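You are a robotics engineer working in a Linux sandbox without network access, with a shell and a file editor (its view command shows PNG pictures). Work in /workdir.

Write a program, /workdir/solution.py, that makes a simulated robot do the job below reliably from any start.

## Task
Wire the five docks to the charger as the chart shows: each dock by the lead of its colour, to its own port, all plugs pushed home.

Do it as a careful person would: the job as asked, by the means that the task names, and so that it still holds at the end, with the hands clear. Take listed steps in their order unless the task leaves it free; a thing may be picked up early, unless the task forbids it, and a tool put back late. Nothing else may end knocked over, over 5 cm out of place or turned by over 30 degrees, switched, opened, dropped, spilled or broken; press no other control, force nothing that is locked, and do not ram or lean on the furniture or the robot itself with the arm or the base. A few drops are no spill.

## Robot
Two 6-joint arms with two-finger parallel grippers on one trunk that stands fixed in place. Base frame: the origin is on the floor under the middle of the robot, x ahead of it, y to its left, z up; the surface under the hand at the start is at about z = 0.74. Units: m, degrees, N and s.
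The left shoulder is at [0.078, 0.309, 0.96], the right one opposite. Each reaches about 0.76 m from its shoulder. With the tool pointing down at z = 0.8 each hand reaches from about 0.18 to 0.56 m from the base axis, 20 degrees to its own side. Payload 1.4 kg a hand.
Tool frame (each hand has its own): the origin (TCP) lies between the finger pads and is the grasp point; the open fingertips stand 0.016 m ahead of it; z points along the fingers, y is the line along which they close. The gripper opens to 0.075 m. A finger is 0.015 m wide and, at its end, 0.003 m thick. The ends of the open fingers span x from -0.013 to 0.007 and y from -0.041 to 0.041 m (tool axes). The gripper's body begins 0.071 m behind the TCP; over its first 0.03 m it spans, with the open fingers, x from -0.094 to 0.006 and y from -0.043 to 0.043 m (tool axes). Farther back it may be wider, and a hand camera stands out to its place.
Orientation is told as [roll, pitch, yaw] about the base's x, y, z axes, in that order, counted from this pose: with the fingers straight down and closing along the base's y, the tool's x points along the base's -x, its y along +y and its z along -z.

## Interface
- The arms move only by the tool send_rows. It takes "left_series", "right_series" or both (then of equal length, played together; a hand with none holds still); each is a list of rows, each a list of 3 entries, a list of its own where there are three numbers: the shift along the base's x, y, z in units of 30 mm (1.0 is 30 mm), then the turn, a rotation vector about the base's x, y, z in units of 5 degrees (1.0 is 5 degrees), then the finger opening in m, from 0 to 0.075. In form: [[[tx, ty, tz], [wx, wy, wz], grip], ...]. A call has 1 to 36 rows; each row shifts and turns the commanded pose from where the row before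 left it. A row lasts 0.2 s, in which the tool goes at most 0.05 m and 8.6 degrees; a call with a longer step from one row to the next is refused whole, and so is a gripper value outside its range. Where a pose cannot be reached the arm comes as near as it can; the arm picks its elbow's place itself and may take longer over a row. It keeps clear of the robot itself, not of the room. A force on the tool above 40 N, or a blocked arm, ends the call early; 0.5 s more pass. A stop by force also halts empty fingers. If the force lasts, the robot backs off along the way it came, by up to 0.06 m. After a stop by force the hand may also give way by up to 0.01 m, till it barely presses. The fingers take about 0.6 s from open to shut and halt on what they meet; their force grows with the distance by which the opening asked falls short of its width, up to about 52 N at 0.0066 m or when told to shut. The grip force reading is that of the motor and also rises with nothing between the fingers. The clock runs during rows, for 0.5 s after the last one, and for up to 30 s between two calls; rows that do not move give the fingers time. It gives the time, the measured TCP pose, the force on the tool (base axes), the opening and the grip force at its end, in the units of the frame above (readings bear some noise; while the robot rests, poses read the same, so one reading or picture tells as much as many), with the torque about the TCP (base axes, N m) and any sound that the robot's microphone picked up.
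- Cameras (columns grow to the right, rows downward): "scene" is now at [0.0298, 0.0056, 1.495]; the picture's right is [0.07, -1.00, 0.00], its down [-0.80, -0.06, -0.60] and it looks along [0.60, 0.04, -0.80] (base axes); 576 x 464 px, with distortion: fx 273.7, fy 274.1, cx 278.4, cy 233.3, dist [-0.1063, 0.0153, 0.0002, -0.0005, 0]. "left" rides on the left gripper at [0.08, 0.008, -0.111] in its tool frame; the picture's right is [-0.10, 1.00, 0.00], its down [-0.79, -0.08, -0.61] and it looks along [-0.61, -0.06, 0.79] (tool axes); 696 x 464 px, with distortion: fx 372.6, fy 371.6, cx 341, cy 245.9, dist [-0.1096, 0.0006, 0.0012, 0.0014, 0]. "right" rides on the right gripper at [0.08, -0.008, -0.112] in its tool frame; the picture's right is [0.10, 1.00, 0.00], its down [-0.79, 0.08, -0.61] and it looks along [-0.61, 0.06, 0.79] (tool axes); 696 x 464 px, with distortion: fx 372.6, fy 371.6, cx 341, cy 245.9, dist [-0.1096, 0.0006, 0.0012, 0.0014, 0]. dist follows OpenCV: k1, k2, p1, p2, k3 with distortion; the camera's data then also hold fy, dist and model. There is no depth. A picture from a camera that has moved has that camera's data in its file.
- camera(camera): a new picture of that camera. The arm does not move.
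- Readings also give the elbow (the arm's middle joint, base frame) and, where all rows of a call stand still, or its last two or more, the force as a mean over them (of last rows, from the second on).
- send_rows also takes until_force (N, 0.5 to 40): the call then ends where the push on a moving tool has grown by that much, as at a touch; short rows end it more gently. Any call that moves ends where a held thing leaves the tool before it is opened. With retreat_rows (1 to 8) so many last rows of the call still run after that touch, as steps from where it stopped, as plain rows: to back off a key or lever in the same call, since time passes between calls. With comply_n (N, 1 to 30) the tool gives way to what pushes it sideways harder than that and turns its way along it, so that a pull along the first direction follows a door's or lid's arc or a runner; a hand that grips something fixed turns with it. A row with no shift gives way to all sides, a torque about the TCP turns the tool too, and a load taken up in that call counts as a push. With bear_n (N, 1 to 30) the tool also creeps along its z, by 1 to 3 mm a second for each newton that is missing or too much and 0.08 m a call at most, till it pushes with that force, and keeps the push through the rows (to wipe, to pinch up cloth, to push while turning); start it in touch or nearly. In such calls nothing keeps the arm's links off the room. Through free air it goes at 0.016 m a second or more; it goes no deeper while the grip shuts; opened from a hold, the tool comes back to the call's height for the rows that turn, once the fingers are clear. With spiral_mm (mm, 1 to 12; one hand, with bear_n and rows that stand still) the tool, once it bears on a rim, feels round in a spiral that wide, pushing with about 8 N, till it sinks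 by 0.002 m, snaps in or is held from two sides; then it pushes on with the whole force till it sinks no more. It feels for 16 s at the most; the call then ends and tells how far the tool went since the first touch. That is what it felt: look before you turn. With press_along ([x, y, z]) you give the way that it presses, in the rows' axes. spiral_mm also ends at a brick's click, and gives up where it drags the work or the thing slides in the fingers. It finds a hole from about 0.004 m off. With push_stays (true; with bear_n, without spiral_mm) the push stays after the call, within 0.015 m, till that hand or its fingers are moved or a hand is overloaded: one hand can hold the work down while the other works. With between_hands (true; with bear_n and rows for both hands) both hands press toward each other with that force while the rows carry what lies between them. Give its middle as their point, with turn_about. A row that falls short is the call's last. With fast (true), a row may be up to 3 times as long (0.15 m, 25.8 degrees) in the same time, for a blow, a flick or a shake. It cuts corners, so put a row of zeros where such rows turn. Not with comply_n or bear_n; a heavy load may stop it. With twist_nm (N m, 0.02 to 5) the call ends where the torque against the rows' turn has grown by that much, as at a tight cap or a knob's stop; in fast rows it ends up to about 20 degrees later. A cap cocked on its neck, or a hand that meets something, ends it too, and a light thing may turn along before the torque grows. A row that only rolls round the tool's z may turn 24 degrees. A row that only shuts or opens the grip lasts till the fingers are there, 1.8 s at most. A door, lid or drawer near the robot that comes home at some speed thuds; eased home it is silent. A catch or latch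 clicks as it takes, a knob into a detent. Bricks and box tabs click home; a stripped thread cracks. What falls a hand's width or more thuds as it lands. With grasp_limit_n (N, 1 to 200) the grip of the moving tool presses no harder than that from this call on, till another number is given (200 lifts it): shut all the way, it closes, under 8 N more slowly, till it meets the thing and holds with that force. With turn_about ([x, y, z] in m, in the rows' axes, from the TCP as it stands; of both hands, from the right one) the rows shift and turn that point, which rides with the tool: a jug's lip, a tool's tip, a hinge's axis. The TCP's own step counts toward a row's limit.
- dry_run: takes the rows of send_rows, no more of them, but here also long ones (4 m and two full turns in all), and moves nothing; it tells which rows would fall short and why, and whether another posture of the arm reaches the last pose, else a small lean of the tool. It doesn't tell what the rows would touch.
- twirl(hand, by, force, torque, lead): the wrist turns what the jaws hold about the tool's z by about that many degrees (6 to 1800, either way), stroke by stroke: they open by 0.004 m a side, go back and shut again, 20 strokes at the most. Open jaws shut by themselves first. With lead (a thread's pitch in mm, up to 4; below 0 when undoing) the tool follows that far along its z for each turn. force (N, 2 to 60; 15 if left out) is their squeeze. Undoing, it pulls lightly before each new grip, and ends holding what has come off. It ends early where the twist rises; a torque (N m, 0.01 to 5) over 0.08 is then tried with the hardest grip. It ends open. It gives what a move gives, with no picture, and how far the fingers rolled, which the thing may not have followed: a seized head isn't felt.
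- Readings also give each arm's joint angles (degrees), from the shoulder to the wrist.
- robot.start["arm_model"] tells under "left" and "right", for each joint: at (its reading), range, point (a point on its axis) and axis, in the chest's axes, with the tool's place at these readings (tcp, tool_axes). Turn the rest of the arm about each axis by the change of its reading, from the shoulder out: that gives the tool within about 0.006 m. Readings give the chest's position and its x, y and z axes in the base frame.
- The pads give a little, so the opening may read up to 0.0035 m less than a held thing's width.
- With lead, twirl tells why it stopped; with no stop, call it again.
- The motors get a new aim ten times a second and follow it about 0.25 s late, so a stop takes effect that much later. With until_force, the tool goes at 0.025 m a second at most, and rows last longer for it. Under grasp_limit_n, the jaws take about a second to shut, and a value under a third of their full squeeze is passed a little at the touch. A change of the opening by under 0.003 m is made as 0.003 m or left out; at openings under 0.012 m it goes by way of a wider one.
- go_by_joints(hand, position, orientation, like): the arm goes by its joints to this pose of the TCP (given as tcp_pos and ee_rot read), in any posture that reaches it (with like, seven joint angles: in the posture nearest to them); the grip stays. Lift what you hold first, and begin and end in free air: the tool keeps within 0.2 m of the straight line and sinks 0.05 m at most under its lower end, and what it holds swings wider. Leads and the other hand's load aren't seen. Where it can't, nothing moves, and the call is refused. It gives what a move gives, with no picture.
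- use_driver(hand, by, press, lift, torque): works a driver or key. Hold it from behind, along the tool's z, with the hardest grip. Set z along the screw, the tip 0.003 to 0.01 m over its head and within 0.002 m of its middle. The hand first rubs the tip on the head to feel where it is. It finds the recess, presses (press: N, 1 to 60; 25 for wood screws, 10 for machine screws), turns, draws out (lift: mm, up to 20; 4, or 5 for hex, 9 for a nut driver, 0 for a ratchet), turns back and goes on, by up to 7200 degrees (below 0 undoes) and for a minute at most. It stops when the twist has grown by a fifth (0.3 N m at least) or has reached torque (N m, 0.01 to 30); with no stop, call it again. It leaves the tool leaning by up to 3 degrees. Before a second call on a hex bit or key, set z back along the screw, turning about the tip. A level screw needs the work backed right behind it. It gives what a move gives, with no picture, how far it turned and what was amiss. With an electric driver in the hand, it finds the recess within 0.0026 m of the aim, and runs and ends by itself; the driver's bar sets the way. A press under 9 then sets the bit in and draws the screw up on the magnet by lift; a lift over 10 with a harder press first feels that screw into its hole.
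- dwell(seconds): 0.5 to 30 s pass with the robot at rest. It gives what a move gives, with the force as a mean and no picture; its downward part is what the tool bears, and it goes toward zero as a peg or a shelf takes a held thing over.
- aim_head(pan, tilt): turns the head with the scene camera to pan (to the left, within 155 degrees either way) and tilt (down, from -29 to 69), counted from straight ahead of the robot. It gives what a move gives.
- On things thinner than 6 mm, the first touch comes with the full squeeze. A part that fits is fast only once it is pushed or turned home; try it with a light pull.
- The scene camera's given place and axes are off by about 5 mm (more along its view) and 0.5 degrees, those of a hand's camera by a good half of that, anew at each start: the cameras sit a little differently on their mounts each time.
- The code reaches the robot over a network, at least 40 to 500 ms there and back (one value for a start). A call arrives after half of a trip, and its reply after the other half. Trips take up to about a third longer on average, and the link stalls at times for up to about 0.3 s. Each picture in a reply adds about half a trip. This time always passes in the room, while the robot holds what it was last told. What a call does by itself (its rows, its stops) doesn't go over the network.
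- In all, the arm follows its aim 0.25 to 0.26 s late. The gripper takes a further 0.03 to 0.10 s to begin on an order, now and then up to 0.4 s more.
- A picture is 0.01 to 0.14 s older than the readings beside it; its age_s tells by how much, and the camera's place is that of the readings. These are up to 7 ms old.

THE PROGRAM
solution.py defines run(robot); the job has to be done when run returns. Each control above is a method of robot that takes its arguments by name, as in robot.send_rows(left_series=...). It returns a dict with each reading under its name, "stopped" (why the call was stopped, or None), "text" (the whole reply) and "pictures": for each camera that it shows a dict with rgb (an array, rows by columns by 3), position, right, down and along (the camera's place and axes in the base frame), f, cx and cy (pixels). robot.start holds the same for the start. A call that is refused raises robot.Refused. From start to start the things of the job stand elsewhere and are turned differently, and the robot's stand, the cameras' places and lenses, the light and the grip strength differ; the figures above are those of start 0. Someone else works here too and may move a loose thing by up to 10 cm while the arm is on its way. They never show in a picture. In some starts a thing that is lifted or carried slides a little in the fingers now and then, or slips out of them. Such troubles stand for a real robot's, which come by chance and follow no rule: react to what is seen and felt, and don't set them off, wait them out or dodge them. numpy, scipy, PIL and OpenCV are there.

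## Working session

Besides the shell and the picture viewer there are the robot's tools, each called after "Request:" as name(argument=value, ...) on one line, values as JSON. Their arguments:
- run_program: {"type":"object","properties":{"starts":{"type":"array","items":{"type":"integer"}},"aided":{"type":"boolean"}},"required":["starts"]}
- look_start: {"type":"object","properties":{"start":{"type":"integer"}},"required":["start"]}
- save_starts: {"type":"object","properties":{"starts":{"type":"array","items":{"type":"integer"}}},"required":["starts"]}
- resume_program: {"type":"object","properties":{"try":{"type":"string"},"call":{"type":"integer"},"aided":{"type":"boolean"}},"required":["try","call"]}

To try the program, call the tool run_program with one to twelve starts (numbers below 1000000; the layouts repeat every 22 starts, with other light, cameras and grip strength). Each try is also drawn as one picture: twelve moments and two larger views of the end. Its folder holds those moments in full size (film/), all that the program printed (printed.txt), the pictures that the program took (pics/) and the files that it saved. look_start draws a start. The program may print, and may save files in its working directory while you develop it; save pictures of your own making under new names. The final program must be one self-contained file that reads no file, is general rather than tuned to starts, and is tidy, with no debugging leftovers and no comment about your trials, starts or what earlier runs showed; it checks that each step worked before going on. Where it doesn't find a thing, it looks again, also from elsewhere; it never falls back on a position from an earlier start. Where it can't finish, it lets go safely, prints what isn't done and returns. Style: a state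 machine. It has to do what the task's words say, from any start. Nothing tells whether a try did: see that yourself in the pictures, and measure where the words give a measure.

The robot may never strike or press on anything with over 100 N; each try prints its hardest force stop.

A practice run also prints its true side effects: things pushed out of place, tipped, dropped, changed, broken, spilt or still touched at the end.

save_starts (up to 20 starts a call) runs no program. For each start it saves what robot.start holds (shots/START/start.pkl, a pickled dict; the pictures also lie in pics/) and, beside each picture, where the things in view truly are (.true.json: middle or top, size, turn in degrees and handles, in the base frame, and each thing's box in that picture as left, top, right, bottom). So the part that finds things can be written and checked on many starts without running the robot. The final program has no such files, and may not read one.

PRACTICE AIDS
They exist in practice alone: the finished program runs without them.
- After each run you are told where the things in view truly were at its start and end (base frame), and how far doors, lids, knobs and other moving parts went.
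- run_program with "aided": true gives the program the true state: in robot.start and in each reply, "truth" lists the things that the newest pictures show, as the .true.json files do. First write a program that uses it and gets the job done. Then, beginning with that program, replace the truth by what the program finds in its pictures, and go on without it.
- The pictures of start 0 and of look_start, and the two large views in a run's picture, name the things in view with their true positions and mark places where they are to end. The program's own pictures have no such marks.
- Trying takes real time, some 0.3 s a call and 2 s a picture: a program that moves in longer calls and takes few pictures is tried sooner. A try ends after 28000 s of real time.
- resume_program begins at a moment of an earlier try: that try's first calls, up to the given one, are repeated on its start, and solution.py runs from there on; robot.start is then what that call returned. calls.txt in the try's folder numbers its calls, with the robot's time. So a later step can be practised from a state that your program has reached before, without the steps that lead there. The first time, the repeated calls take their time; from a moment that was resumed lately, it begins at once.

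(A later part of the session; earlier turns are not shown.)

```bash
cd /workdir && cat src/p5_plug.py
```

```text
# ----------------------------------------------------------------------------
# Plugs: found roughly from the head, then fitted to their outline in a hand's view.
# ----------------------------------------------------------------------------

BODY, THICK = 0.027, 0.011
NOSE = BODY / 2 + 0.01                          # from the body's middle to the metal tip's end
WIDTH = {"flat": 0.017, "small": 0.013}
FELT = {"flat": 0.016, "small": 0.012, "on its side": 0.01}     # the opening that reads in a grip
LYING = TABLE + THICK / 2
BRINK = 0.012                                   # a cord this near the table's edge runs over it
SIGNS = np.array(list(itertools.product((-1, 1), repeat=3)))
RING = np.stack([np.zeros(8), np.cos(np.arange(8) * np.pi / 4), np.sin(np.arange(8) * np.pi / 4)], -1)
BOOT = np.vstack([RING * 0.0036 - EX * x for x in (BODY / 2, BODY / 2 + 0.0085)])
ROLLS = np.arange(-75, 91, 15) * DEG
RISES = np.arange(-0.009, 0.013, 0.0002)
CORD = np.vstack([RING * 0.003 - EX * (BODY / 2 + 0.008), RING * 0.0045 - EX * 0.04 - EZ * 0.002])


class Eye:
    """Tells the leads' colours in one camera, given how it shows the docks and the table."""

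    colours = tint(list(PALETTE.values()))

    def __init__(self, white, ground):
        self.white, self.ground = white, ground - white

    def shares(self, rgb):
        """For each lead, how much of its colour each pixel has."""
        hue, colours = tint(rgb) - self.white - self.ground, self.colours - self.ground
        lean = hue @ colours.T / length(colours)
        return ((lean / length(colours)) * (lean == lean.max(-1, keepdims=True))
                * (lean > length(hue)[..., None] * np.cos(30 * DEG)))

    def masks(self, view):
        """For each lead, the pixels that show it."""
        masks = (self.shares(blur(view.rgb, 0.6)) > 0.42).astype(np.uint8)
        return cv2.morphologyEx(cv2.morphologyEx(masks, cv2.MORPH_OPEN, disc(1)), cv2.MORPH_CLOSE, disc(1))

    def cover(self, view, lead):
        """How much of each pixel the lead covers; not a number where another lead may hide it."""
        masks = self.masks(view)
        mask, others = masks[..., lead], np.delete(masks, lead, -1).max(-1)
        colour = np.exp(self.colours[lead] @ TINT_AXES)
        chroma = blur(view.rgb, 0.6) @ ((colour - colour.mean()) / np.exp(self.white @ TINT_AXES)).astype(np.float32)
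        low, high = cv2.erode(chroma, disc(3)), cv2.dilate(chroma, disc(3))
        edge = (chroma - low) / (high - low + 1e-3)
        cover = np.maximum(cv2.erode(mask, disc(2)), edge * cv2.dilate(mask, disc(1)))
        return np.where(cv2.dilate(cv2.morphologyEx(others, cv2.MORPH_OPEN, disc(2)), disc(2)), np.nan, cover)


class Plug:
    """A plug's place; its own x points to its tip."""

    def __init__(self, centre, yaw, width, tilt=0.0, roll=0.0, thick=THICK):
        self.centre, self.width, self.thick = np.array(centre, float), width, thick
        self.yaw, self.tilt, self.roll = wrap(yaw), tilt, roll

    @property
    def axes(self):
        return turn(2, self.yaw) @ turn(0, self.roll) @ turn(1, -self.tilt)

    @property
    def kind(self):
        return "flat" if self.width > 0.014 else "small"

    @property
    def tip(self):
        return self.centre + self.axes[:, 0] * NOSE

    @property
    def rear(self):
        return self.centre - self.axes[:, 0] * BODY / 2

    def rolled(self, roll):
        """This plug on the table, rolled about its own axis."""
        height = (self.width * abs(np.sin(roll)) + THICK * np.cos(roll)) / 2
        return Plug([*self.centre[:2], TABLE + height], self.yaw, self.width, roll=roll)

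    def outline(self, view, pixels, corners):
        """How far inside the outline of a convex part each pixel is, from 0 to 1."""
        uv = view.project(self.centre + corners @ self.axes.T)
        hull = uv[cv2.convexHull(uv.astype(np.float32), returnPoints=False)[:, 0]]
        out = (np.roll(hull, -1, 0) - hull)[:, ::-1] * [1, -1]
        out /= length(out)[:, None] + 1e-9
        return np.clip(0.5 - (pixels @ out.T - (hull * out).sum(1)).max(1) / 3, 0, 1)

    def misfit(self, view, pixels, cover, glare=False):
        """Difference between a lead's cover of some pixels and this plug's outline.

        With glare, the top face need not show the lead's colour.
        """
        half = np.array([BODY, self.width, self.thick]) / 2
        body = (SIGNS[:, None] * (half - 0.0007 * (1 - np.eye(3)))).reshape(-1, 3)
        least = solid = np.maximum(self.outline(view, pixels, body), self.outline(view, pixels, BOOT))
        most = np.maximum(solid, self.outline(view, pixels, CORD))
        if (view.origin - self.centre) @ self.axes[:, 0] > half[0]:
            metal = SIGNS * [0.005, half[1] - 0.002, 0.0028] + EX * (NOSE - 0.005)
            least = least * (1 - self.outline(view, pixels, metal))
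        if glare:
            top = self.outline(view, pixels, SIGNS * [half[0], half[1] + 0.002, 0.004] + EZ * (half[2] + 0.003))
            least, most = self.outline(view, pixels, body) * (1 - top), np.maximum(most, top)
        return cover - np.clip(cover, least, most), least


def window(view, cover, point, radius):
    """Every other pixel round a point, and the cover there."""
    r = radius * view.lens[0, 0] / max((point - view.origin) @ view.axes[:, 2], 0.08)
    rows, columns = np.indices(cover.shape)
    pixels = np.stack([columns, rows], -1)[((rows + columns) % 2 == 0) & ~np.isnan(cover)]
    pixels = pixels[length(pixels - view.project(point)) < r]
    return pixels.astype(float), cover[pixels[:, 1], pixels[:, 0]]


def fit_plug(view, cover, guess, doubt, glare=False):
    """Refines a plug in a view; doubt: of its x, y, z, yaw, width and tilt about its front edge.

    Glare goes with a view from behind, where colour outside the outline is mostly the cord.
    Gives the plug and the share of its outline that the picture contradicts.
    """
    pixels = window(view, cover, guess.centre, 0.028)

    def plug(x):
        x = (x - 1) * doubt
        new = Plug(guess.centre, guess.yaw + x[3], guess.width + x[4], guess.tilt + x[5], guess.roll, guess.thick)
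        new.centre += guess.axes @ (x[:3] - EZ * np.sin(x[5]) * BODY / 2)
        return new

    def misfit(x):
        errors = plug(x).misfit(view, *pixels, glare)[0]
        return np.r_[errors / np.hypot(1, glare * errors.clip(0) / 0.4), x - 1]

    rises = np.arange(-2.25, 2.3, 0.5) if doubt[2] else [0.0]
    tilts = [0, -1, -2, -3] if doubt[5] else [0]
    start = min((np.array([0, 0, z, 0, 0, tilt]) + 1 for z in rises for tilt in tilts), key=lambda x: length(misfit(x)))
    best = plug(least_squares(misfit, start, diff_step=1e-3, max_nfev=25, xtol=1e-3).x)
    errors, inside = best.misfit(view, *pixels, glare)
    return best, ((errors ** 2 * np.where(errors < 0, 1, 0.25)).sum() + 5) / (inside.sum() + 5)


def front_edge(view, eye, lead, plug):
    """For each rise of a plug's front edge, seen from behind: does its colour end there, and how sharply."""
    across = np.linspace(-0.27, 0.27, 13)[:, None] * plug.width
    edge = EX * (BODY / 2 - 0.001) + EZ * (plug.thick / 2 + RISES[:, None, None]) + EY * across
    strip = view.sample(view.rgb, plug.centre + edge @ plug.axes.T, cv2.INTER_CUBIC).mean(1)
    rgb = ndimage.gaussian_filter1d(strip / np.exp(eye.white @ TINT_AXES), 1.0, axis=0)
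    hue, (u, v) = tint(rgb + 8), eye.colours[lead] / length(eye.colours[lead])
    noise = 0.02 + 1 / (abs(rgb).mean(1) + 2)
    coloured = ((hue @ [u, v] - abs(hue @ [v, -u]) / 2 - noise) / 0.05).clip(0, 1)
    sharp = length(np.gradient(np.sqrt(rgb.clip(0) + 10), axis=0))
    return ndimage.convolve1d(coloured, np.sign(np.arange(-12, 13)) / 12, mode="nearest"), sharp / (sharp + 0.3)


def edge_tilt(ends, sharp):
    """The tilt that brings the front edge to the sharpest line near where the colour ends."""
    near = np.exp(-((RISES - RISES[ends.argmax()]) / 0.0015) ** 2 / 2)
    return np.arcsin(RISES[(sharp * near).argmax()] / BODY)


class Hold:
    """How a plug sits in a hand: where its rear face is, and the tool's pitch that makes it level."""

    def __init__(self, plug, tool):
        tcp, axes = tool
        self.rear, self.width, self.thick = (plug.rear - tcp) @ axes * [1, 0, 1], plug.width, plug.thick
        self.pitch = self.first_pitch = np.arcsin(axes[:, 2] @ plug.axes[:, 0])
        self.evidence = np.zeros((2, len(RISES)))

    def plug(self, tool, pitch=None):
        tcp, axes = tool
        own = axes @ tool_axes(0, self.pitch if pitch is None else pitch).T
        yaw, roll, dip = Rotation.from_matrix(own).as_euler("ZXY")
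        return Plug(tcp + axes @ self.rear + own[:, 0] * BODY / 2, yaw, self.width, -dip, roll, self.thick)

    def refit(self, view, eye, lead):
        """Takes in one more picture from the hand; gives the share of the outline that it contradicts."""
        tcp, axes = view.tool
        doubt = [0, 0.001, 0.003, 0, 0.0003, 0]
        plug, error = fit_plug(view, eye.cover(view, lead), self.plug(view.tool), doubt, glare=True)
        self.rear = (plug.rear - tcp) @ axes
        ends, sharp = front_edge(view, eye, lead, self.plug(view.tool, self.first_pitch))
        jump = (RISES - np.sin(self.first_pitch - self.pitch) * BODY) / (0.005 if self.evidence.any() else 0.014)
        self.evidence = 0.6 * self.evidence + [ends - jump ** 2, sharp]
        self.pitch = self.first_pitch - edge_tilt(*self.evidence)
        return error


def fit_from_behind(view, eye, lead, guess):
    """Fits a plug that is about to be taken from behind. A cord that arches lifts its rear."""
    cover, doubt = eye.cover(view, lead), [0.0003, 0.005, 0.002, 3 * DEG, 0.001]
    plug, error = fit_plug(view, cover, guess, doubt + [0], glare=True)
    ends, sharp = front_edge(view, eye, lead, plug)
    ends = ends - (RISES / 0.014) ** 2
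    plug.centre[2] -= 0.001                     # glare makes the top face look higher
    if ends.max() > 0.8:
        tilt, rear = edge_tilt(ends, sharp), plug.rear
        plug.tilt = tilt if tilt < -3.5 * DEG else 0.0
        plug.centre += rear - plug.rear
        return plug, error
    tilted, less = fit_plug(view, cover, guess, doubt + [8 * DEG])
    if tilted.rear[2] > guess.rear[2] + 0.0065 and less < error + 0.05:
        return tilted, less * 0.75
    return plug, error


def best_roll(view, cover, plug, rolls):
    """A twisted cord rolls its plug: tells which of some rolls fits a view best."""
    doubt = [0.003, 0.005, 0.001, 3 * DEG, 0.0003, 0]
    return min(rolls, key=lambda roll: fit_plug(view, cover, plug.rolled(roll), doubt)[1])


def table_grid(near, reach):
    """Points a millimetre apart, at the height of a lying plug's middle."""
    steps = np.arange(-reach, reach, 0.001)
    return np.stack(np.meshgrid(near[0] + steps, near[1] + steps, [LYING], indexing="ij"), -1)[:, :, 0]


def plugs_in_view(view, cover, near, reach):
    """The plugs of one lead that lie on the table within a reach of a place."""
    grid = table_grid(near, reach)
    flat = view.sample(cover, grid)
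    hidden = np.isnan(flat)
    flat[hidden] = (blur(np.nan_to_num(flat), 4) / (blur(~hidden, 4) + 1e-3))[hidden] > 0.4
    body = cv2.morphologyEx(flat, cv2.MORPH_OPEN, disc(5))
    found = []
    for at in peaks(blur(flat, 5) * cv2.dilate(cv2.erode(flat, disc(5)), disc(2)), 0.5, 22, 3):
        close = length(grid - grid[tuple(at)]) < 0.022
        centre = np.average(grid[close], 0, body[close] + 1e-9)
        pixels = window(view, cover, centre, 0.032)
        guesses = [Plug(centre, yaw, 0.015) for yaw in np.arange(0, 360, 15) * DEG]
        errors = np.array([(guess.misfit(view, *pixels)[0] ** 2).sum() for guess in guesses])
        ends = (errors.argmin(), (errors.argmin() + 12) % 24)
        plug, error = min((fit_plug(view, cover, guesses[k], [.005, .005, 0, 15 * DEG, .002, 0]) for k in ends),
                          key=lambda fit: fit[1])
        if error < 0.25 and 0.009 < plug.width < 0.02:
            found.append(plug)
    return found


class Surroundings:
    """How other leads lie round a plug, as a hand sees it from above."""

    def __init__(self, view, masks, lead, plug):
        grid = table_grid(plug.centre, 0.11)
        own = view.sample(masks[..., lead].copy(), grid)
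        others = view.sample(np.delete(masks, lead, -1).max(-1), grid)
        x, y, _ = np.moveaxis((grid - plug.centre) @ plug.axes, -1, 0)
        beside = abs(y) - plug.width / 2
        self.covered = others[(beside < -0.002) & (x > -0.02) & (x < BODY / 2)].sum() > 12
        self.flanked = others[(beside < 0.011) & (x > -0.013) & (x < 0.009)].sum() > 12
        labels = cv2.connectedComponents(own)[1]
        joined = np.isin(labels, labels[(beside < 0) & (abs(x) < BODY / 2) & (own > 0)])
        near, beyond = (cv2.dilate(part.astype(np.uint8), disc(10)) for part in (joined, own & ~joined))
        self.pinned = (near & beyond & others)[np.hypot(x, y) < 0.1].sum() > 12


def cord_pieces(view, masks, lead, near):
    """Straight pieces of a lead's cord round a place, each with its distance from any other lead or plug."""
    grid = table_grid(near, 0.16) - EZ * 0.003
    own = view.sample(masks[..., lead].copy(), grid)
    others = view.sample(np.delete(masks, lead, -1).max(-1), grid) | cv2.morphologyEx(own, cv2.MORPH_OPEN, disc(4))
    clear = cv2.distanceTransform(1 - others, cv2.DIST_L2, 3) * 0.001
    points = grid[own > 0]
    for point, free in zip(points[::25], clear[own > 0][::25]):
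        piece = points[length(points - point) < 0.014]
        if len(piece) > 40 and free > 0.005:
            _, spread, directions = np.linalg.svd(piece - piece.mean(0), full_matrices=False)
            if spread[1] < 0.27 * spread[0]:
                yield Plug(piece.mean(0), bearing(directions[0]), 0.007), free


class Tabletop:
    """The head's view of the table: its extent, where the leads run and their loose plugs."""

    def __init__(self, view, eye, hiding):
        free = np.ones(view.rgb.shape[:2], np.uint8)
        for low, high in hiding:
            corners = view.project((low + high) / 2 + SIGNS * (high - low) / 2)
            cv2.fillConvexPoly(free, cv2.convexHull(corners.round().astype(np.int32)), 0)
        points = MAP + EZ * LYING
        top, free = view.sample(view.rgb, points, cv2.INTER_CUBIC), view.sample(free, points, cv2.INTER_NEAREST)
        plain = (length(tint(blur(top, 1.5)) - eye.white - eye.ground) < 0.08) & (top.sum(-1) > 120)
        plain = cv2.morphologyEx(plain.astype(np.uint8), cv2.MORPH_CLOSE, disc(5))
        surface = np.zeros_like(plain)
        parts = blobs(cv2.morphologyEx(plain, cv2.MORPH_OPEN, disc(8)), 1)
        if not parts:
            raise Setback("no table in view")
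        cv2.fillConvexPoly(surface, cv2.convexHull(parts[0].astype(np.int32)), 1)
        self.inland = cv2.distanceTransform(np.pad(surface, 1), cv2.DIST_L2, 3)[1:-1, 1:-1] * CELL
        self.shares = ((eye.shares(top) - 0.15) / 0.85).clip(0, 1) * (surface * free)[..., None]
        self.plugs = [self.find_plugs(share) for share in np.moveaxis(self.shares, -1, 0)]

    def cord(self, lead):
        """Points of the table where a lead shows."""
        parts = blobs(self.shares[..., lead] > 0.2, 25)
        return np.vstack([np.empty((0, 3))] + [MAP[part[:, 1], part[:, 0]] + EZ * LYING for part in parts])

    def free_end(self, lead, last_place, other_end):
        """Where a plug that does not show is: past the table's edge, covered in its place or at its cord's end."""
        cord = self.cord(lead)
        brink = cord[self.margin(cord) < BRINK]
        if not len(cord) or (not len(brink) and last_place is not None and length(cord - last_place).min() < 0.04):
            return None
        points = brink if len(brink) else cord
        return points[length(points - other_end).argmax()]

    @staticmethod
    def at(image, points):
        cells = ((points - MAP[0, 0])[..., :2] / CELL).round().astype(int).clip(0, np.array(MAP.shape[:2]) - 1)
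        return image[tuple(np.moveaxis(cells, -1, 0))]

    def margin(self, points):
        """How far points are from the table's edge."""
        return self.at(self.inland, points)

    def hazard(self, points, headings, lead):
        """For points and headings of a lead, a cost for being near another lead or the table's edge."""
        others = np.delete(self.shares, lead, -1).max(-1) < 0.3
        clear = cv2.distanceTransform(others.astype(np.uint8), cv2.DIST_L2, 3) * CELL
        middles, rears, tails = (points[..., None, :] - back * turn(2, headings)[..., 0] for back in (0, 0.015, 0.08))
        return (5 * (0.035 - self.at(clear, middles)).clip(0) + 5 * (0.025 - self.at(clear, rears)).clip(0)
                + 20 * (0.055 - self.margin(middles)).clip(0) + 20 * (0.03 - self.margin(tails)).clip(0))

    @staticmethod
    def find_plugs(share):
        found = []
        for at in peaks(blur(share, 2.2), 0.6, 14, 3):
            centre = MAP[tuple(at)]
            for _ in range(3):
                weight = share * (length(MAP - centre) < 0.017)
                centre = np.average(MAP.reshape(-1, 3), 0, weight.ravel())
            near = length(MAP - centre) < 0.05
            offsets, weight = MAP[near] - centre, share[near]
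            yaws = np.arange(0, 360, 5) * DEG
            x, y, _ = np.moveaxis(offsets @ turn(2, yaws), -1, 0)
            body = (abs(x) < BODY / 2 + 0.002) & (abs(y) < 0.008)
            tail = (x < -BODY / 2) & (x > -0.035) & (abs(y) < 0.005)
            best = ((body + tail * 1.0 - (x > BODY / 2 + 0.003)) @ weight).argmax()
            width = weight @ ((abs(x[best]) < 0.01) & (abs(y[best]) < 0.016)) * CELL ** 2 / 0.02
            found.append(Plug(centre + EZ * LYING, yaws[best], width))
        return found
```

```bash
cd /workdir && sed -n 1,400p src/p7_job.py
```

```text
# ----------------------------------------------------------------------------
# The job as a state machine: each state does one step, checks it and names the next.
#
# Cords that hook each other pull plugs out, so the work goes in this order: the dock
# plugs of the leads that lie the right way round; then the leads that lie the wrong
# way round are drawn out lengthwise to their docks' side; then the charger plugs of
# the former; last the latter, one whole lead at a time.
# ----------------------------------------------------------------------------

HEAD_POSES = [(0, 54), (18, 50), (-18, 50), (8, 44), (-8, 58)]
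SURVEY_POSES = [(0, 28, 0, 0.24), (24, 36, -13, 0.21), (-24, 36, 13, 0.21), (0, 42, 0, 0.19)]
LOOK_POSES = [(0, 0, 0, 0.2), (0, 12, 0, 0.2), (0, -12, 0, 0.2), (30, 0, 0, 0.2), (-30, 0, 0, 0.2),
              (0, 24, 0, 0.21), (0, 12, 0, 0.26), (0, 28, 0, 0.28), (0, 0, 0, 0.33), (0, 12, 0, 0.4)]
CHART_POSES = [(-28, 45, 0, 0.5), (-15, 50, 0, 0.5), (-38, 50, 0, 0.5), (0, 50, 0, 0.52), (15, 50, 0, 0.5)]
STROKES = [(18, 3), (25, 0), (29, 0), (33, 0), (22, 4), (36, 0)]    # newtons of push, degrees of rocking
AIM_HEIGHTS = [0.0008, 0.0023, -0.0007, 0.0008]
NOSE_UP = {"flat": DEG, "small": -DEG}          # a flat plug jams when its nose droops
TOW = 0.475                                     # how far past its port a crossed lead's plug is drawn
SKIM = 0.015                                    # a cord that is pushed back from higher up kinks and twists
PROUD = 0.002                                   # a plug that stands out farther is not home
MOST_TRIES, MOST_RESEATS, MOST_SETBACKS = 30, 6, 70


class End:
    """One end of a lead and the socket it belongs in."""

    def __init__(self, lead, kind, socket, name):
        self.lead, self.kind, self.socket, self.name = lead, kind, socket, name
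        self.other = self.plug = None
        self.seated = self.snapped = self.doubted = self.waiting = False
        self.crossed = self.told_apart = self.seen = self.tug_failed = self.on_side = False
        self.tries = self.fumbles = self.reseats = self.tows = self.tips = 0
        self.roll = 0.0
        self.stages, self.tugs = [], []

    @property
    def home(self):
        width, thick = (THICK, WIDTH[self.kind]) if self.on_side else (WIDTH[self.kind], THICK)
        return Plug(self.socket.point - EX * BODY / 2, 0, width, thick=thick)

    @property
    def place(self):
        return self.home.centre if self.seated or self.plug is None else self.plug.centre

    @property
    def span(self):
        """From this end's socket to the other's."""
        return self.other.socket.point - self.socket.point

    @property
    def lean(self):
        """The hand's roll for taking the plug by its sides."""
        return np.clip(self.roll, -MOST_LEAN, MOST_LEAN)

    @property
    def needs_tipping(self):
        return abs(self.roll - self.lean) > 20 * DEG

    @property
    def needs_tow(self):
        return (self.crossed and not self.socket.in_dock and not self.other.seated and self.tows < 4
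                and (self.place - self.socket.point)[1] * np.sign(self.span[1]) < TOW - 0.08)

    def swap(self, plug):
        """What was taken for this end is the lead's other one."""
        self.plug, self.other.plug = self.other.plug, plug
        self.told_apart = self.other.told_apart = True

    def rank(self):
        if self.needs_tow:
            step = 1, length(self.span)
        elif self.crossed:
            step = 3, -length(self.span), not self.socket.in_dock
        elif self.socket.in_dock:
            step = 0, -length(self.span)
        else:
            step = 2 if self.other.seated else 4, -self.place[1] * np.sign(self.span[1])
        return self.tries > MOST_TRIES / 2, step[0] > 2, self.waiting and step[0] < 3, *step


class Wiring:
    def __init__(self, robot):
        self.robot = robot
        self.arms = [Arm(robot, side) for side in SIDES]
        self.fixtures, self.ends = [], []
        self.end = self.grip = self.hold = self.taken = self.head_pose = None
        self.looks = self.setbacks = self.tip_sense = 0
        self.inspected = self.towing = False
        self.troubles = Setback, robot.Refused, ValueError, IndexError, cv2.error

    def run(self):
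        state = self.find_layout
        while state:
            try:
                state = state()
            except self.troubles as trouble:
                print(f"{state.__name__}: {trouble}")
                self.setbacks += 1
                state = self.recover if self.setbacks < MOST_SETBACKS else self.finish

    # -- helpers

    def fixed(self):
        return self.fixtures + [box(end.socket.point, [-0.04, -0.009, -0.006], [0, 0.009, 0.006])
                                for end in self.ends if end.seated]

    def obstacles(self, arm):
        return self.fixed() + [box(other.pose[0], [-0.14, -0.09, -0.02], [0.11, 0.09, 0.3])
                               for other in self.arms if other is not arm]

    def go(self, arm, pose, cruise=CRUISE, needed=True):
        """Takes a hand to a pose; tells if there was a way."""
        anchor = self.end.other.place if self.taken and self.end.other.seated else None
        way = route(arm, pose, self.obstacles(arm), anchor, cruise)
        if way:
            arm.travel(*way)
            arm.settle()
        elif needed:
            raise Setback(f"the {arm.side} hand finds no clear way")
        return bool(way)

    def park(self, but=None):
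        for arm in self.arms:
            place = np.array([0.22, 0.5 * np.sign(arm.linkage.base[1]), 1.0])
            if arm is not but and length(arm.pose[0] - place) > 0.02:
                self.go(arm, (place, tool_axes(0, 0)))

    def nearest_first(self, point):
        return sorted(self.arms, key=lambda arm: abs(arm.linkage.base[1] - point[1]))

    def head_view(self, number):
        pan, tilt = pose = HEAD_POSES[number % len(HEAD_POSES)]
        if pose != self.head_pose:
            self.robot.aim_head(pan=pan, tilt=tilt)
            self.head_pose = pose
        return View(self.robot.camera(camera="scene")["pictures"]["scene"])

    def views_of(self, point, arms, poses, most):
        """Hand views of a point, from the first few poses of each arm that have room."""
        for arm in arms:
            origin, camera = arm.camera_in_tool()
            left = most
            for yaw, pitch, roll, distance in poses:
                axes = tool_axes(yaw * DEG, pitch * DEG, roll * DEG)
                tcp = point - axes @ (origin + distance * camera @ [0, -np.sin(17 * DEG), np.cos(17 * DEG)])
                if left and room(arm, tcp, axes, arm.grip, self.fixed()) > 0.026:
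                    self.park(but=arm)
                    if self.go(arm, (tcp, axes), needed=False):
                        left -= 1
                        yield arm.look()

    def socket_shift(self, view, socket):
        """How far a socket shows from where the arm's model has it."""
        near = [other for other in self.survey.sockets
                if other.in_dock == socket.in_dock and length(other.point - socket.point) < 0.04]
        shift, score = face_shift(view, near, self.eyes[view.arm].masks(view).max(-1).astype(np.float32))
        if score < 0.3:
            raise Setback("the socket does not show")
        return shift

    # -- states: finding things

    def find_layout(self):
        self.park()
        self.looks += 1
        head = self.head_view(self.looks - 1)
        charger, docks, white = find_fixtures(head)
        self.chart = find_chart(head, white)
        self.survey = Survey(self.arms, head, charger, docks)
        self.fixtures = fixture_boxes(self.survey.feet)
        self.eyes = {"head": Eye(white, table_tint(head)[0])}
        return self.measure_sockets

    def survey_with(self, arm):
        """Shows a hand's camera the charger and the docks on its side, each from several places."""
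        survey, views = self.survey, []
        docks = sorted(survey.docks, key=lambda dock: abs(dock.point[1] - arm.linkage.base[1]))
        docks = [dock for dock in docks if dock is docks[0] or dock.point[1] * arm.linkage.base[1] > 0]
        for target in docks + [survey.ports[COUNT // 2]]:
            group = [target] if target.in_dock else survey.ports
            for yaw, pitch, roll, distance in SURVEY_POSES:
                poses = [(yaw * share, pitch - lower, roll, distance + more)
                         for more in (0, 0.025, 0.05) for share in (1, 0.6, 0.3) for lower in (0, 8, 16, 24)]
                for view in self.views_of(target.point, [arm], poses, 1):
                    reach = 0.015 if not target.in_dock else 0.025 if len(views) > 1 else 0.042
                    if survey.sight(arm, view, group, reach):
                        views.append(view)
                        survey.fit()
                        survey.sight(arm, view, [dock for dock in survey.docks if dock not in group], 0.008)
                        self.fixtures = fixture_boxes(survey.feet)
        if len(views) < 4:
            raise Setback(f"the {arm.side} hand sees too few sockets")
        survey.find_fingertips(arm, views)
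        faces = [view.sample(view.rgb, face_grid(dock.point - EZ * 0.008, 0.02, 0.008, 0))
                 for dock in survey.docks for owner, view, _ in dock.sightings if owner is arm]
        self.eyes[arm] = Eye(np.median(tint(faces), (0, 1, 2)), table_tint(*views)[0])

    def measure_sockets(self):
        survey = self.survey
        for arm in self.arms:
            self.survey_with(arm)
        self.park()
        survey.fit()
        if min(len(socket.sightings) for socket in survey.sockets) < 2:
            raise Setback("a socket was not found")
        for socket in survey.sockets:
            socket.learn_face()
        self.fixtures = fixture_boxes(survey.feet)
        self.planner = Planner(self.arms, self.fixtures)
        return self.read_chart

    def read_chart(self):
        """Reads the chart from the head and, where something hides part of it, also from the hands."""
        survey, columns = self.survey, [(None, 0)] * 3
        from_hands = self.views_of(self.chart[145, 240], self.arms, CHART_POSES, 3)
        for view in itertools.chain([survey.head], from_hands):
            rows = chart_rows(view, self.chart)
            if rows:
                read = map(best_match, chart_scores(rows, survey.docks, survey.ports))
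                columns = [max(both, key=lambda match: match[1]) for both in zip(columns, read)]
            matches, margins = zip(*columns)
            if min(margins) > 0.2:
                break
        if min(margins) < 0.13:
            raise Setback("the chart cannot be read")
        for lead, dock, port in sorted(zip(*matches)):
            name = list(PALETTE)[lead]
            print(f"chart: the {name} lead joins dock {dock + 1} and port {port + 1}, from the left")
            flat = End(lead, "flat", survey.ports[port], f"the {name} lead's charger plug")
            small = End(lead, "small", survey.docks[dock], f"the {name} lead's dock plug")
            flat.other, small.other = small, flat
            self.ends += [flat, small]
        return self.choose

    def follow_lead(self, flat, small):
        """Tells from the head's view which of a lead's loose plugs now lies where."""
        def cost(plugs):
            moved = sum(0.4 if new is None else 0 if end.plug is None else min(length(new.centre - end.place), 0.35)
                        for end, new in zip(loose, plugs))
            both = len(plugs) == 2 and None not in plugs
            return moved + 0.05 * sum(map(seen.index, plugs)) + (0.1 * (plugs[0].width < plugs[1].width) if both else 0)

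        loose = [end for end in (flat, small) if not end.seated]
        seen = self.table.plugs[flat.lead] + [None, None]
        plugs = min(itertools.permutations(seen, len(loose)), key=cost)
        for end, plug in sorted(zip(loose, plugs), key=lambda pair: pair[1] is None):
            point = None if plug else self.table.free_end(end.lead, end.plug and end.place, end.other.place)
            if point is not None:
                plug = Plug(point, bearing(point - end.other.place), WIDTH[end.kind])
            end.plug = plug or end.plug
        if len(loose) == 2 and flat.plug and small.plug:
            flat.crossed = small.crossed = (small.place - flat.place) @ flat.span < 0

    def choose(self):
        """Looks the table over and picks the plug to deal with next."""
        self.park()
        for arm in self.arms:
            if any("pop" in sound for sound in arm.heard):
                for end in self.ends:
                    end.doubted |= end.seated
            arm.heard.clear()
        if any(end.doubted for end in self.ends):
            return self.inspect
        self.table = Tabletop(self.survey.place_head(self.head_view(0)), self.eyes["head"], self.fixed())
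        for flat, small in zip(self.ends[::2], self.ends[1::2]):
            self.follow_lead(flat, small)
        return self.take_next

    def take_next(self):
        ends = [end for end in self.ends if not end.seated and end.tries < MOST_TRIES]
        if ends:
            self.end, self.inspected = min(ends, key=End.rank), False
            self.towing = self.end.needs_tow
            return self.locate
        if self.inspected:
            return self.finish
        for end in self.ends:
            end.doubted = end.seated
        self.inspected = True
        return self.inspect

    def spot(self, view, near, reach):
        """Notes the loose plugs of the lead at hand that a view shows; tells if the wanted one is there."""
        end, eye = self.end, self.eyes[view.arm]
        plugs = plugs_in_view(view, eye.cover(view, end.lead), near, reach)
        if end.other.seated:
            twin = np.array([end.other.place, view.on_plane(view.project(end.other.place), 2, LYING)])
            plugs = [plug for plug in plugs if length(plug.centre - twin).min() > 0.045]
        plugs.sort(key=lambda plug: length(plug.centre - end.place))
        nearer = [plug for plug in plugs
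                  if end.plug and length(plug.centre - end.place) < length(plug.centre - end.other.place)]
        for plug in plugs:
            if plug.kind == end.kind or end.other.seated or (end.told_apart and plug in nearer):
                end.plug, end.seen = plug, True
                self.around = Surroundings(view, eye.masks(view), end.lead, plug)
                return True
        if nearer:
            end.swap(nearer[0])
        return False

    def locate(self):
        """Finds the plug exactly, from above."""
        end = self.end
        end.tries += 1
        end.fumbles += 1
        guess, end.seen = end.plug, False
        if guess is not None:
            pushers = self.planner.pushers(end.home)
            arms = [grip.arm for grip in self.planner.open_grips(guess, self.fixed())
                    if grip.can_push and grip.arm in pushers and not self.towing][:1]
            arms += [arm for arm in self.nearest_first(guess.centre) if arm not in arms]
            for view in self.views_of(guess.centre, arms, LOOK_POSES, 2):
                if self.spot(view, guess.centre, 0.12):
                    return self.plan
                if end.plug is not guess:
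                    return self.choose
        return self.search

    def search(self):
        """Looks along the table for a plug that is not where it was thought to be."""
        end = self.end
        if end.fumbles % 2 and not self.dangles():
            middle = np.mean([socket.point for socket in self.survey.sockets], 0) * [1, 1, 0] - EX * 0.1 + EZ * LYING
            for near in middle + np.outer(np.linspace(-0.5, 0.5, 6), EY):
                for view in self.views_of(near, self.nearest_first(near)[:1], LOOK_POSES[-3:], 1):
                    if self.spot(view, near, 0.19):
                        return self.locate if end.tries < MOST_TRIES else self.choose
        return self.tug

    # -- states: taking a plug

    def stage_cost(self):
        """For each stage and heading, how badly it suits the plug at hand."""
        end, other = self.end, self.end.other
        moves, from_other = STAGES - end.place, STAGES - other.place
        cost = 20 * (length(from_other) - LEASH + 0.03).clip(0) * other.seated
        if self.towing:
            lane = sum(ahead.crossed and ahead.socket.in_dock and length(ahead.span) > length(end.span) + 1e-6
                       for ahead in self.ends)
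            cost += 4 * abs(STAGES[..., 0] - other.socket.point[0] + 0.065 + 0.05 * lane)
            cost += 2 * abs(STAGES[..., 1] - end.socket.point[1] - (TOW + 0.04 * lane) * np.sign(end.span[1]))
        else:
            cost += sum(0.6 * (length(STAGES - used) < 0.05) for used in end.stages)
            cost += length(moves) + 2 * (-moves @ end.plug.axes[:, 0]).clip(0) + (0.33 - length(from_other)).clip(0)
            cost += 0.5 * length(STAGES - end.home.centre)
        swing = 0.5 * (60 * DEG - abs(wrap(HEADINGS - end.plug.yaw))).clip(0) * end.needs_tipping
        return (cost[..., None] + self.table.hazard(STAGES, HEADINGS, end.lead) + swing
                + 1.5 * (1 - self.planner.readiness(end.home, end.lean)) + 0.25 * (abs(HEADINGS) - 75 * DEG).clip(0))

    def plan(self):
        """Takes the plug straight home if a grip allows, else first to a better place."""
        end, around = self.end, self.around
        if end.kind == "flat" != end.plug.kind and not end.needs_tipping:
            end.roll = np.copysign(90 * DEG, end.roll)
        grips = self.planner.open_grips(end.plug, self.fixed(), end.lean)
        if (around.covered or around.pinned) and not end.waiting and end.rank()[3] < 3:
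            end.waiting, end.tries, end.fumbles = True, end.tries - 1, end.fumbles - 1
            return self.take_next
        if end.fumbles % 3 == 0 or ((around.covered or self.table.margin(end.place) < 0.006) and not end.tug_failed):
            return self.tug
        end.tug_failed = False
        steep = [grip for grip in grips if grip.steep]
        direct = [grip for grip in grips if grip.can_push and grip.arm in self.planner.pushers(end.home)]
        awkward = end.needs_tipping or end.fumbles > 1 or (around.flanked and len(end.stages) < 3)
        if direct and not self.towing and not (steep and awkward):
            self.grip, self.stage = direct[0], None
            return self.grasp
        cost, first = self.stage_cost(), np.sign(end.roll) * (1 if end.tips % 2 else -1)
        for sense in (first, -first, 0) if end.needs_tipping else (0,):
            choice = self.planner.cheapest(steep or grips, end.plug, end.other.place, cost, self.fixed(), sense)
            if choice:
                (self.grip, self.stage), self.tip_sense = choice, sense
                return self.grasp
        return self.tug

    def last_look(self, view, grip, guess):
        """Fits a plug from just above it."""
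        eye, lead = self.eyes[grip.arm], self.end.lead
        if grip.steep:
            along, up = (0.004, 0) if grip.pitch < 20 * DEG else (0.0003, 0.002)
            plug, error = fit_plug(view, eye.cover(view, lead), guess, [along, 0.005, up, 3 * DEG, 0.001, 0])
        else:
            plug, error = fit_from_behind(view, eye, lead, guess)
        if error > 0.3:
            raise Setback(f"{self.end.name} does not lie where it was seen")
        return plug

    def descend(self, arm, tcp, axes):
        """Lowers the open fingers round what they are to take, and shuts them."""
        arm.move((tcp + EZ * 0.015, axes), (tcp, axes), step=0.008, free=False)
        off = arm.pose[0] - tcp
        if length(off) > 0.003:
            arm.move((tcp - 0.8 * off, axes), step=0.008, free=False)
        if arm.pose[0][2] > tcp[2] + 0.0045:
            raise Setback(f"something is in the fingers' way at {self.end.name}")
        arm.set_grip(0, 4)

    def feel(self, view, grip, plug):
```

```bash
cd /workdir && sed -n 400,790p src/p7_job.py
```

```text
    def feel(self, view, grip, plug):
        """Tells from the fingers' opening how they hold a plug, and notes how it lay."""
        end, arm = self.end, grip.arm
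        felt = next((name for name, width in FELT.items() if abs(arm.width - width) < 0.001), None)
        may_be_rolled = not grip.steep or plug.width > WIDTH[end.kind] + 0.001
        off = abs(wrap(2 * (ROLLS - grip.roll * (-1) ** grip.flipped))) / 2
        if felt == end.other.kind == end.plug.kind and not end.other.seated:
            end.swap(plug)
            return felt
        if felt == "on its side" and not end.socket.round:
            rolls = ROLLS[off > 50 * DEG]
        elif may_be_rolled and 0.0012 < arm.width - FELT[end.kind] < 0.0045:
            felt, rolls = "on an edge", ROLLS[abs(off - 42 * DEG) < 20 * DEG]
        else:
            end.roll = 0.0 if grip.steep else end.roll
            return felt
        guess = Plug(end.plug.centre, plug.yaw, WIDTH[end.kind])
        end.roll = best_roll(view, self.eyes[arm].cover(view, end.lead), guess, rolls)
        return felt

    def take(self, grip, guess):
        end, arm = self.end, grip.arm
        self.park(but=arm)
        arm.grip = WIDTH[end.kind] + SPREAD
        if grip.roll and not grip.steep:
            guess = Plug(guess.centre, guess.yaw, WIDTH[end.kind]).rolled(grip.roll)
            arm.grip -= SPREAD / 4
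        tcp, axes = grip.pose(guess.centre, guess.yaw)
        self.go(arm, (tcp + EZ * HOVER, axes))
        arm.move((tcp + EZ * 0.025, axes), step=0.015)
        view = arm.look()
        plug = self.last_look(view, grip, guess)
        tilt = plug.tilt if grip.room(plug.centre, plug.yaw, self.fixed(), arm.grip, plug.tilt) > 0.002 else 0
        if plug.tilt < tilt - 9 * DEG:
            raise Setback(f"{end.name} lies nose down")
        tcp, axes = grip.pose(plug.centre, plug.yaw, tilt)
        if tilt:
            arm.move((tcp + EZ * 0.025, axes), step=0.015)
        if grip.steep and end.fumbles % 3 == 1:
            end.fumbles += 1                    # where a steep grip fails, only the cord can be taken
        self.descend(arm, tcp, axes)
        felt = self.feel(view, grip, plug)
        rolled, end.on_side = felt in ("on an edge", "on its side"), felt == "on its side"
        if felt != end.kind and not (end.on_side and end.socket.round) and not (rolled and self.stage):
            end.fumbles -= rolled and not (grip.roll or self.around.flanked)
            raise Setback(f"the fingers closed to {arm.width} m on {end.name}")
        end.plug, plug.width, plug.thick = plug, end.home.width, end.home.thick
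        self.grip, self.hold, self.taken, self.rounds = grip, Hold(plug, arm.pose), (arm, tcp, axes), 0

    def lift(self, height=0.04):
        """Lifts what was taken; other plugs that lay under its cord may then come free."""
        arm, _, axes = self.taken
        arm.move((arm.pose[0] + EZ * height, axes), step=0.015, free=False)
        for end in self.ends:
            end.waiting = False

    def grasp(self):
        self.take(self.grip, self.end.plug)
        self.end.snapped = False
        self.lift()
        return self.set_aside if self.stage else self.carry

    def put_down(self, arm, tcp, axes, away=EZ, low=False):
        self.go(arm, (tcp + EZ * (SKIM if low else 0.04), axes), TABLE if low else CRUISE)
        arm.move((tcp + EZ * 0.001, axes), step=0.012, free=False)
        self.taken = None
        arm.set_grip(arm.width + 0.016 * away[2])
        arm.move((tcp + away * HOVER, axes), step=0.02)

    def set_aside(self):
        """Puts the plug down at its stage; one that lay on its side is tipped over there."""
        end, arm, stage = self.end, self.grip.arm, self.stage
        way = self.grip.pose(stage.centre, stage.yaw)
        if self.tip_sense and end.needs_tipping:
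            way, end.roll, end.tips = self.grip.tipping(stage, self.tip_sense, self.fixed()), 0.0, end.tips + 1
        self.put_down(arm, *way)
        end.plug, end.fumbles = stage, 0
        end.tows += self.towing
        end.stages += [stage.centre] * (not self.towing)
        return self.choose if self.towing or end.tries >= MOST_TRIES else self.locate

    def dangles(self):
        """Whether the plug at hand hangs down past the table's edge."""
        return self.end.plug and not self.end.seen and self.table.margin(self.end.place) < BRINK

    def tug_cost(self, piece):
        """For each stage and heading, how badly it suits a piece of the cord at hand."""
        end, other, table = self.end, self.end.other, self.table
        to_plug = end.place - STAGES
        slack = max(length(piece.centre - other.place), 0.25 * end.seen) if other.seated else np.inf
        cost = (length(STAGES - piece.centre) + 3 * (0.1 - gap(STAGES[..., None, :], 0, self.fixed())).clip(0)
                + 20 * (length(STAGES - other.place) - slack).clip(0))[..., None]
        cost = cost + table.hazard(STAGES, HEADINGS, end.lead) / 2
        if self.dangles():
            plugs = STAGES[..., None, :] + 0.22 * turn(2, HEADINGS)[..., 0]
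            return cost + 10 * ((0.13 - table.margin(STAGES)[..., None]).clip(0) + (0.1 - table.margin(plugs)).clip(0)
                                + (0.04 - gap(plugs[..., None, :], 0, self.fixed())).clip(0))
        return (cost + 5 * (length(end.place - piece.centre) + 0.08 - length(to_plug)).clip(0)[..., None]
                + 0.1 * abs(wrap(HEADINGS - bearing(to_plug)[..., None])))

    def plan_tug(self, view):
        """The piece of cord to pinch, the grip for it and where to draw it."""
        end = self.end

        def badness(found):
            point, free = found[0].centre, found[1]
            return (abs(length(point - end.place) - (0.02 if self.dangles() else 0.07)) + 15 * max(0.018 - free, 0)
                    + 10 * max(0.12 - length(point - end.other.place), 0)
                    + sum(0.2 * (length(point - tried) < 0.02) for tried in end.tugs))

        for piece, _ in sorted(cord_pieces(view, self.eyes[view.arm].masks(view), end.lead, end.place), key=badness):
            if self.table.margin(piece.centre) < 0.015:
                continue
            if piece.axes[:, 0] @ (end.place - piece.centre) < 0:
                piece.yaw = wrap(piece.yaw + np.pi)
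            grips = [grip for grip in self.planner.open_grips(piece, self.fixed()) if grip.steep]
            choice = self.planner.cheapest(grips, piece, end.other.place, self.tug_cost(piece), self.fixed())
            if choice:
                return piece, *choice
        return None

    def haul(self, arm, tcp, axes):
        """Lifts a dangling cord above a pose, as high as its other end allows, to bring its plug in."""
        other = self.end.other
        slack = length(arm.pose[0] - other.place) if other.seated else np.inf
        for high in tcp + np.outer(np.arange(0.26, 0.05, -0.02), EZ):
            if length(high - other.place) < slack and self.go(arm, (high, axes), TABLE, needed=False):
                break

    def tug(self):
        """Draws a plug that cannot be seen or taken into the open, by its cord."""
        end = self.end
        end.tug_failed = True
        if end.plug is None:
            raise Setback(f"neither {end.name} nor its cord shows")
        near = end.place - end.plug.axes[:, 0] * 0.04
        views = self.views_of(near, self.nearest_first(near), LOOK_POSES[6:] + LOOK_POSES[:6], 2)
        piece, grip, stage = next(filter(None, map(self.plan_tug, views)), [None] * 3)
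        if piece is None:
            raise Setback(f"no piece of the cord of {end.name} can be taken")
        end.tugs.append(piece.centre)
        arm = grip.arm
        self.park(but=arm)
        arm.grip = piece.width + SPREAD
        tcp, axes = grip.pose(piece.centre, piece.yaw)
        self.go(arm, (tcp + EZ * HOVER, axes))
        self.descend(arm, tcp, axes)
        if not 0.001 < arm.width < 0.006:
            raise Setback(f"the fingers closed to {arm.width} m on the cord of {end.name}")
        self.taken = arm, tcp, axes
        self.lift(SKIM)
        tcp, axes = grip.pose(stage.centre, stage.yaw)
        if self.dangles():
            self.haul(arm, tcp, axes)
        self.put_down(arm, tcp, axes, low=True)
        end.fumbles, end.tug_failed = 0, False
        return self.choose

    # -- states: plugging in

    def see_hold(self):
        """Looks how the plug sits in the hand; gives the view."""
        arm = self.grip.arm
        view = arm.look()
        if arm.width < 0.008 or self.hold.refit(view, self.eyes[arm], self.end.lead) > 0.35:
            raise Setback(f"{self.end.name} is not in the hand as it should be")
        return view

    def facing(self, tip):
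        """The tool's pose that holds the plug straight with its tip at a point."""
        axes = tool_axes(0, np.clip(self.hold.pitch + NOSE_UP[self.end.kind], *PITCH_RANGE))
        return tip - self.hold.plug((np.zeros(3), axes)).tip, axes

    def back_off(self, arm, tcp, axes, most):
        """How far, up to some most, the hand has room to draw back from a pose."""
        backs = np.arange(most, 0.005, -0.003)
        clear = room(arm, tcp - np.outer(backs[:-1], EX), axes, 0.02, self.fixtures) > 0
        return backs[np.argmax(np.r_[clear, True])]

    def carry(self):
        end, arm = self.end, self.grip.arm
        tcp, axes = self.facing(end.socket.point)
        goal = tcp - EX * self.back_off(arm, tcp, axes, 0.03) + EZ * 0.008
        if end.crossed and end.other.seated:
            high = (goal + end.other.place) / 2 * [1, 1, 0] - EX * 0.11 + EZ * (TABLE + 0.22)
            if room(arm, high, axes, 0.02, self.obstacles(arm)) > 0.02:
                self.go(arm, (high, axes), needed=False)
        self.go(arm, (goal, axes))
        if length(arm.pose[0] - goal) > 0.025:
            raise Setback(f"{end.name} is held back by its cord")
        self.see_hold()
        return self.align

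    def miss(self):
        """How far the plug's tip is from the socket across its face, as the hand's camera sees it."""
        socket, view = self.end.socket, self.see_hold()
        tip = view.on_plane(view.project(self.hold.plug(view.tool).tip), 0, socket.point[0])
        return tip - socket.point - self.socket_shift(view, socket) - EZ * AIM_HEIGHTS[self.rounds]

    def align(self):
        """Taps the socket's face with the plug's tip till it lands in the socket's mouth."""
        arm, point = self.grip.arm, self.end.socket.point
        if not self.rounds:
            self.aim = self.facing(point)
        (tcp, axes), before = self.aim, 0
        back = self.back_off(arm, tcp, axes, 0.02)
        # Straight ahead of the shoulder the base joint hardly turns on the way in, and would
        # stick anywhere within its friction: a swerve brings it there always from one side.
        base = arm.joints_for(tcp, axes)[0][0]
        swerve = EY * 0.011 * np.sign(base) * (abs(base) < 20 * DEG)
        for tap in range(14):
            arm.move((tcp - EX * back, axes), (tcp - EX * back + swerve, axes), (tcp - EX * back, axes),
                     step=0.007 if swerve.any() else 0.012, free=False)
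            arm.travel(np.linspace(tcp - EX * back * 0.8, tcp + EX * 0.002, 6), np.array([axes] * 6),
                       force=(np.outer([0, 0, 0, 0, 1, 2.5], EX), point), hold=3)
            miss = self.miss()
            if abs(self.hold.pitch - np.clip(self.hold.pitch, *PITCH_RANGE)) > 3 * DEG and tap:
                raise Setback(f"{self.end.name} sits askew in the hand")
            askew = length(spin_between(self.facing(point)[1], axes))
            if abs(miss).max() < 0.001 + 0.00005 * tap and askew < (2 + 0.2 * tap) * DEG:
                self.aim = tcp, axes
                return self.push
            if not tap and not self.rounds:
                short = np.clip(arm.pose[0][0] - tcp[0], -0.005, 0.005)
                miss -= short * (EX + EZ * 0.7 * (short > 0))
            tcp = tcp - miss * np.where(miss * before < 0, 0.6, 1 if abs(miss).max() > 0.003 else 0.7)
            before = miss
            if askew > 1.5 * DEG:
                tcp, axes = self.facing(self.hold.plug((tcp, axes)).tip)
            if length(tcp - self.facing(point)[0]) > 0.025:
                break
        raise Setback(f"{self.end.name} does not come to its socket")

    def stroke(self, force, rocking=0):
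        """Pushes the plug along its socket once; tells if it snapped."""
        arm, point, heard = self.grip.arm, self.end.socket.point, len(self.grip.arm.heard)
        tcp, axes = self.aim
        held = 6 if rocking else 4
        pushes = np.r_[np.linspace(0.25, 1, 8), np.ones(held), 0.7, 0.4, 0.1, 0] * force
        rocks = turn(1, np.r_[np.zeros(7), np.sin(np.arange(1, held + 1) * np.pi / 3), np.zeros(5)] * rocking * DEG)
        arm.follow(point + rocks @ (tcp - point) + EX * 0.006, rocks @ axes, (np.outer(pushes, EX), point), hold=0)
        return any("snap" in sound for sound in arm.heard[heard:])

    def straighten(self):
        """Swings the aim about the socket's mouth, so that the plug in it comes level."""
        (tcp, axes), point = self.aim, self.end.socket.point
        tilt = self.hold.plug(self.see_hold().tool).tilt
        droop = NOSE_UP[self.end.kind] - tilt
        swing = turn(1, -np.clip(droop, -1.5 * DEG, 2.5 * DEG))
        if abs(droop) < 9 * DEG and PITCH_RANGE[0] < np.arccos(-(swing @ axes)[2, 2]) < PITCH_RANGE[1]:
            self.aim = point + swing @ (tcp - point), swing @ axes

    def push(self):
        """Pushes in strokes of growing force till the plug snaps, then once more to its stop.

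        Once its tip is in, the socket bears the plug: it is then never pulled out again.
        """
        arm = self.grip.arm
        mouth = arm.pose[0][0]
        for force, rocking in STROKES:
            if self.stroke(force, rocking):
                self.end.snapped = True
                self.stroke(22)
                return self.release
            if not self.taken or arm.pose[0][0] > mouth + 0.0023:
                self.taken = None
                self.straighten()
            elif abs(self.miss()).max() > 0.002:
                break
        if not self.taken:
            self.end.doubted = True
            return self.release
        self.rounds += 1
        if self.rounds < len(AIM_HEIGHTS):
            return self.align
        raise Setback(f"{self.end.name} does not go into its socket")

    def release(self):
        arm = self.grip.arm
        tcp, axes = arm.pose
        arm.follow(tcp[None], axes[None], hold=2, free=False)
        self.taken, self.end.seated, self.end.plug = None, True, None
        arm.set_grip(arm.width + 0.012)
        arm.move((tcp + [-0.01, 0, 0.045], axes), step=0.02, free=False)
        arm.settle()
        print(f"{self.end.name} is " + ("in, to be looked at" if self.end.doubted else "home"))
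        return self.choose

    # -- states: checks, trouble and the end

    def standing_out(self, view, end):
        """How far a plug stands out from its place in its socket; without end if it is not there."""
        guess = end.home
        try:
            guess.centre += self.socket_shift(view, end.socket)
        except Setback:
            return np.inf
        plug, error = fit_plug(view, self.eyes[view.arm].cover(view, end.lead), guess,
                               [0.003, 0.001, 0, 3 * DEG, 0.0005, 5 * DEG])
        return guess.centre[0] - plug.centre[0] if error < 0.35 else np.inf

    def inspect(self):
        """Looks at each plug that may or may not be home."""
        for end in sorted(self.ends, key=lambda end: end.socket.point[1]):
            if not end.doubted:
                continue
            outs = []
            for view in self.views_of(end.home.centre, self.nearest_first(end.home.centre), LOOK_POSES[5:], 2):
                outs.append(self.standing_out(view, end))
                for near in self.ends:
                    if near is not end and near.doubted and near.seated and length(near.place - end.place) < 0.1:
                        near.doubted = self.standing_out(view, near) > PROUD / 2
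                if outs[0] < PROUD / 2 or len(outs) == 2:
                    break
            out = np.mean([out for out in outs if np.isfinite(out)] or np.inf)
            allowed = 2 * PROUD if end.snapped and end.reseats else PROUD
            end.doubted, end.seated = False, end.seated and out < allowed
            if not end.seated:
                print(f"{end.name} is not home")
                if out < 0.012 and end.reseats < MOST_RESEATS:
                    self.end, end.plug = end, end.home
                    end.plug.centre[0] -= out
                    return self.reseat
        return self.choose

    def reseat(self):
        """Takes a plug that hangs in its socket, sets it straight and pushes it home, to be looked at again.

        One that stays stuck is drawn out and put in afresh.
        """
        end, point = self.end, self.end.socket.point
        end.reseats += 1
        self.stage, self.inspected, end.doubted = None, False, True
        self.take(Grip(self.planner.pushers(end.home)[0], PUSH_PITCH), end.plug)
        (arm, tcp, axes), self.taken = self.taken, None
        swing = turn(2, -end.plug.yaw)
        tcp, axes = point + swing @ (tcp - point), swing @ axes
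        arm.move((tcp, axes), twist=2 * DEG, free=False)
        if end.reseats % 2 or end.snapped:
            self.aim = tcp + EX * (point[0] - end.plug.tip[0]), axes
            return self.push
        arm.move((tcp - EX * self.back_off(arm, tcp, axes, 0.03), axes), step=0.005, free=False)
        self.taken = arm, *self.grip.pose((end.home.centre - EX * 0.05) * [1, 1, 0] + EZ * LYING, 0)
        self.see_hold()
        return self.align

    def let_go(self):
        """Sets down what a hand holds, opens the fingers and lifts the hands off the table."""
        if self.taken and self.taken[0].width > 0.001:
            arm = self.taken[0]
            try:
                tcp, axes = arm.pose
                if length(tcp - self.end.home.centre) < 0.03:
                    arm.move((tcp - EX * self.back_off(arm, tcp, axes, 0.03), axes), step=0.012, free=False)
                if tcp[2] > TABLE + 0.022:
                    arm.settle()
                    self.put_down(*self.taken)
            except self.troubles as trouble:
                print(f"setting down: {trouble}")
        self.taken = None
        for arm in self.arms:
            if arm.grip < 0.005:
                arm.set_grip(arm.width + 0.014)
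            if arm.pose[0][2] < TABLE + HOVER:
                arm.rise(0.045)
            arm.settle()

    def recover(self):
        if self.end and any(length(arm.pose[0] - self.end.home.centre) < 0.03 for arm in self.arms):
            self.end.doubted = True
        self.let_go()
        if self.ends:
            return self.choose
        return self.find_layout if self.looks < 2 * len(HEAD_POSES) else self.finish

    def finish(self):
        try:
            self.let_go()
            self.park()
        except self.troubles as trouble:
            print(f"finish: {trouble}")
        left = [end.name for end in self.ends if not end.seated] if self.ends else ["all the wiring"]
        print("not done: " + ", ".join(left) if left else "all five docks are wired")


def run(robot):
    Wiring(robot).run()
```

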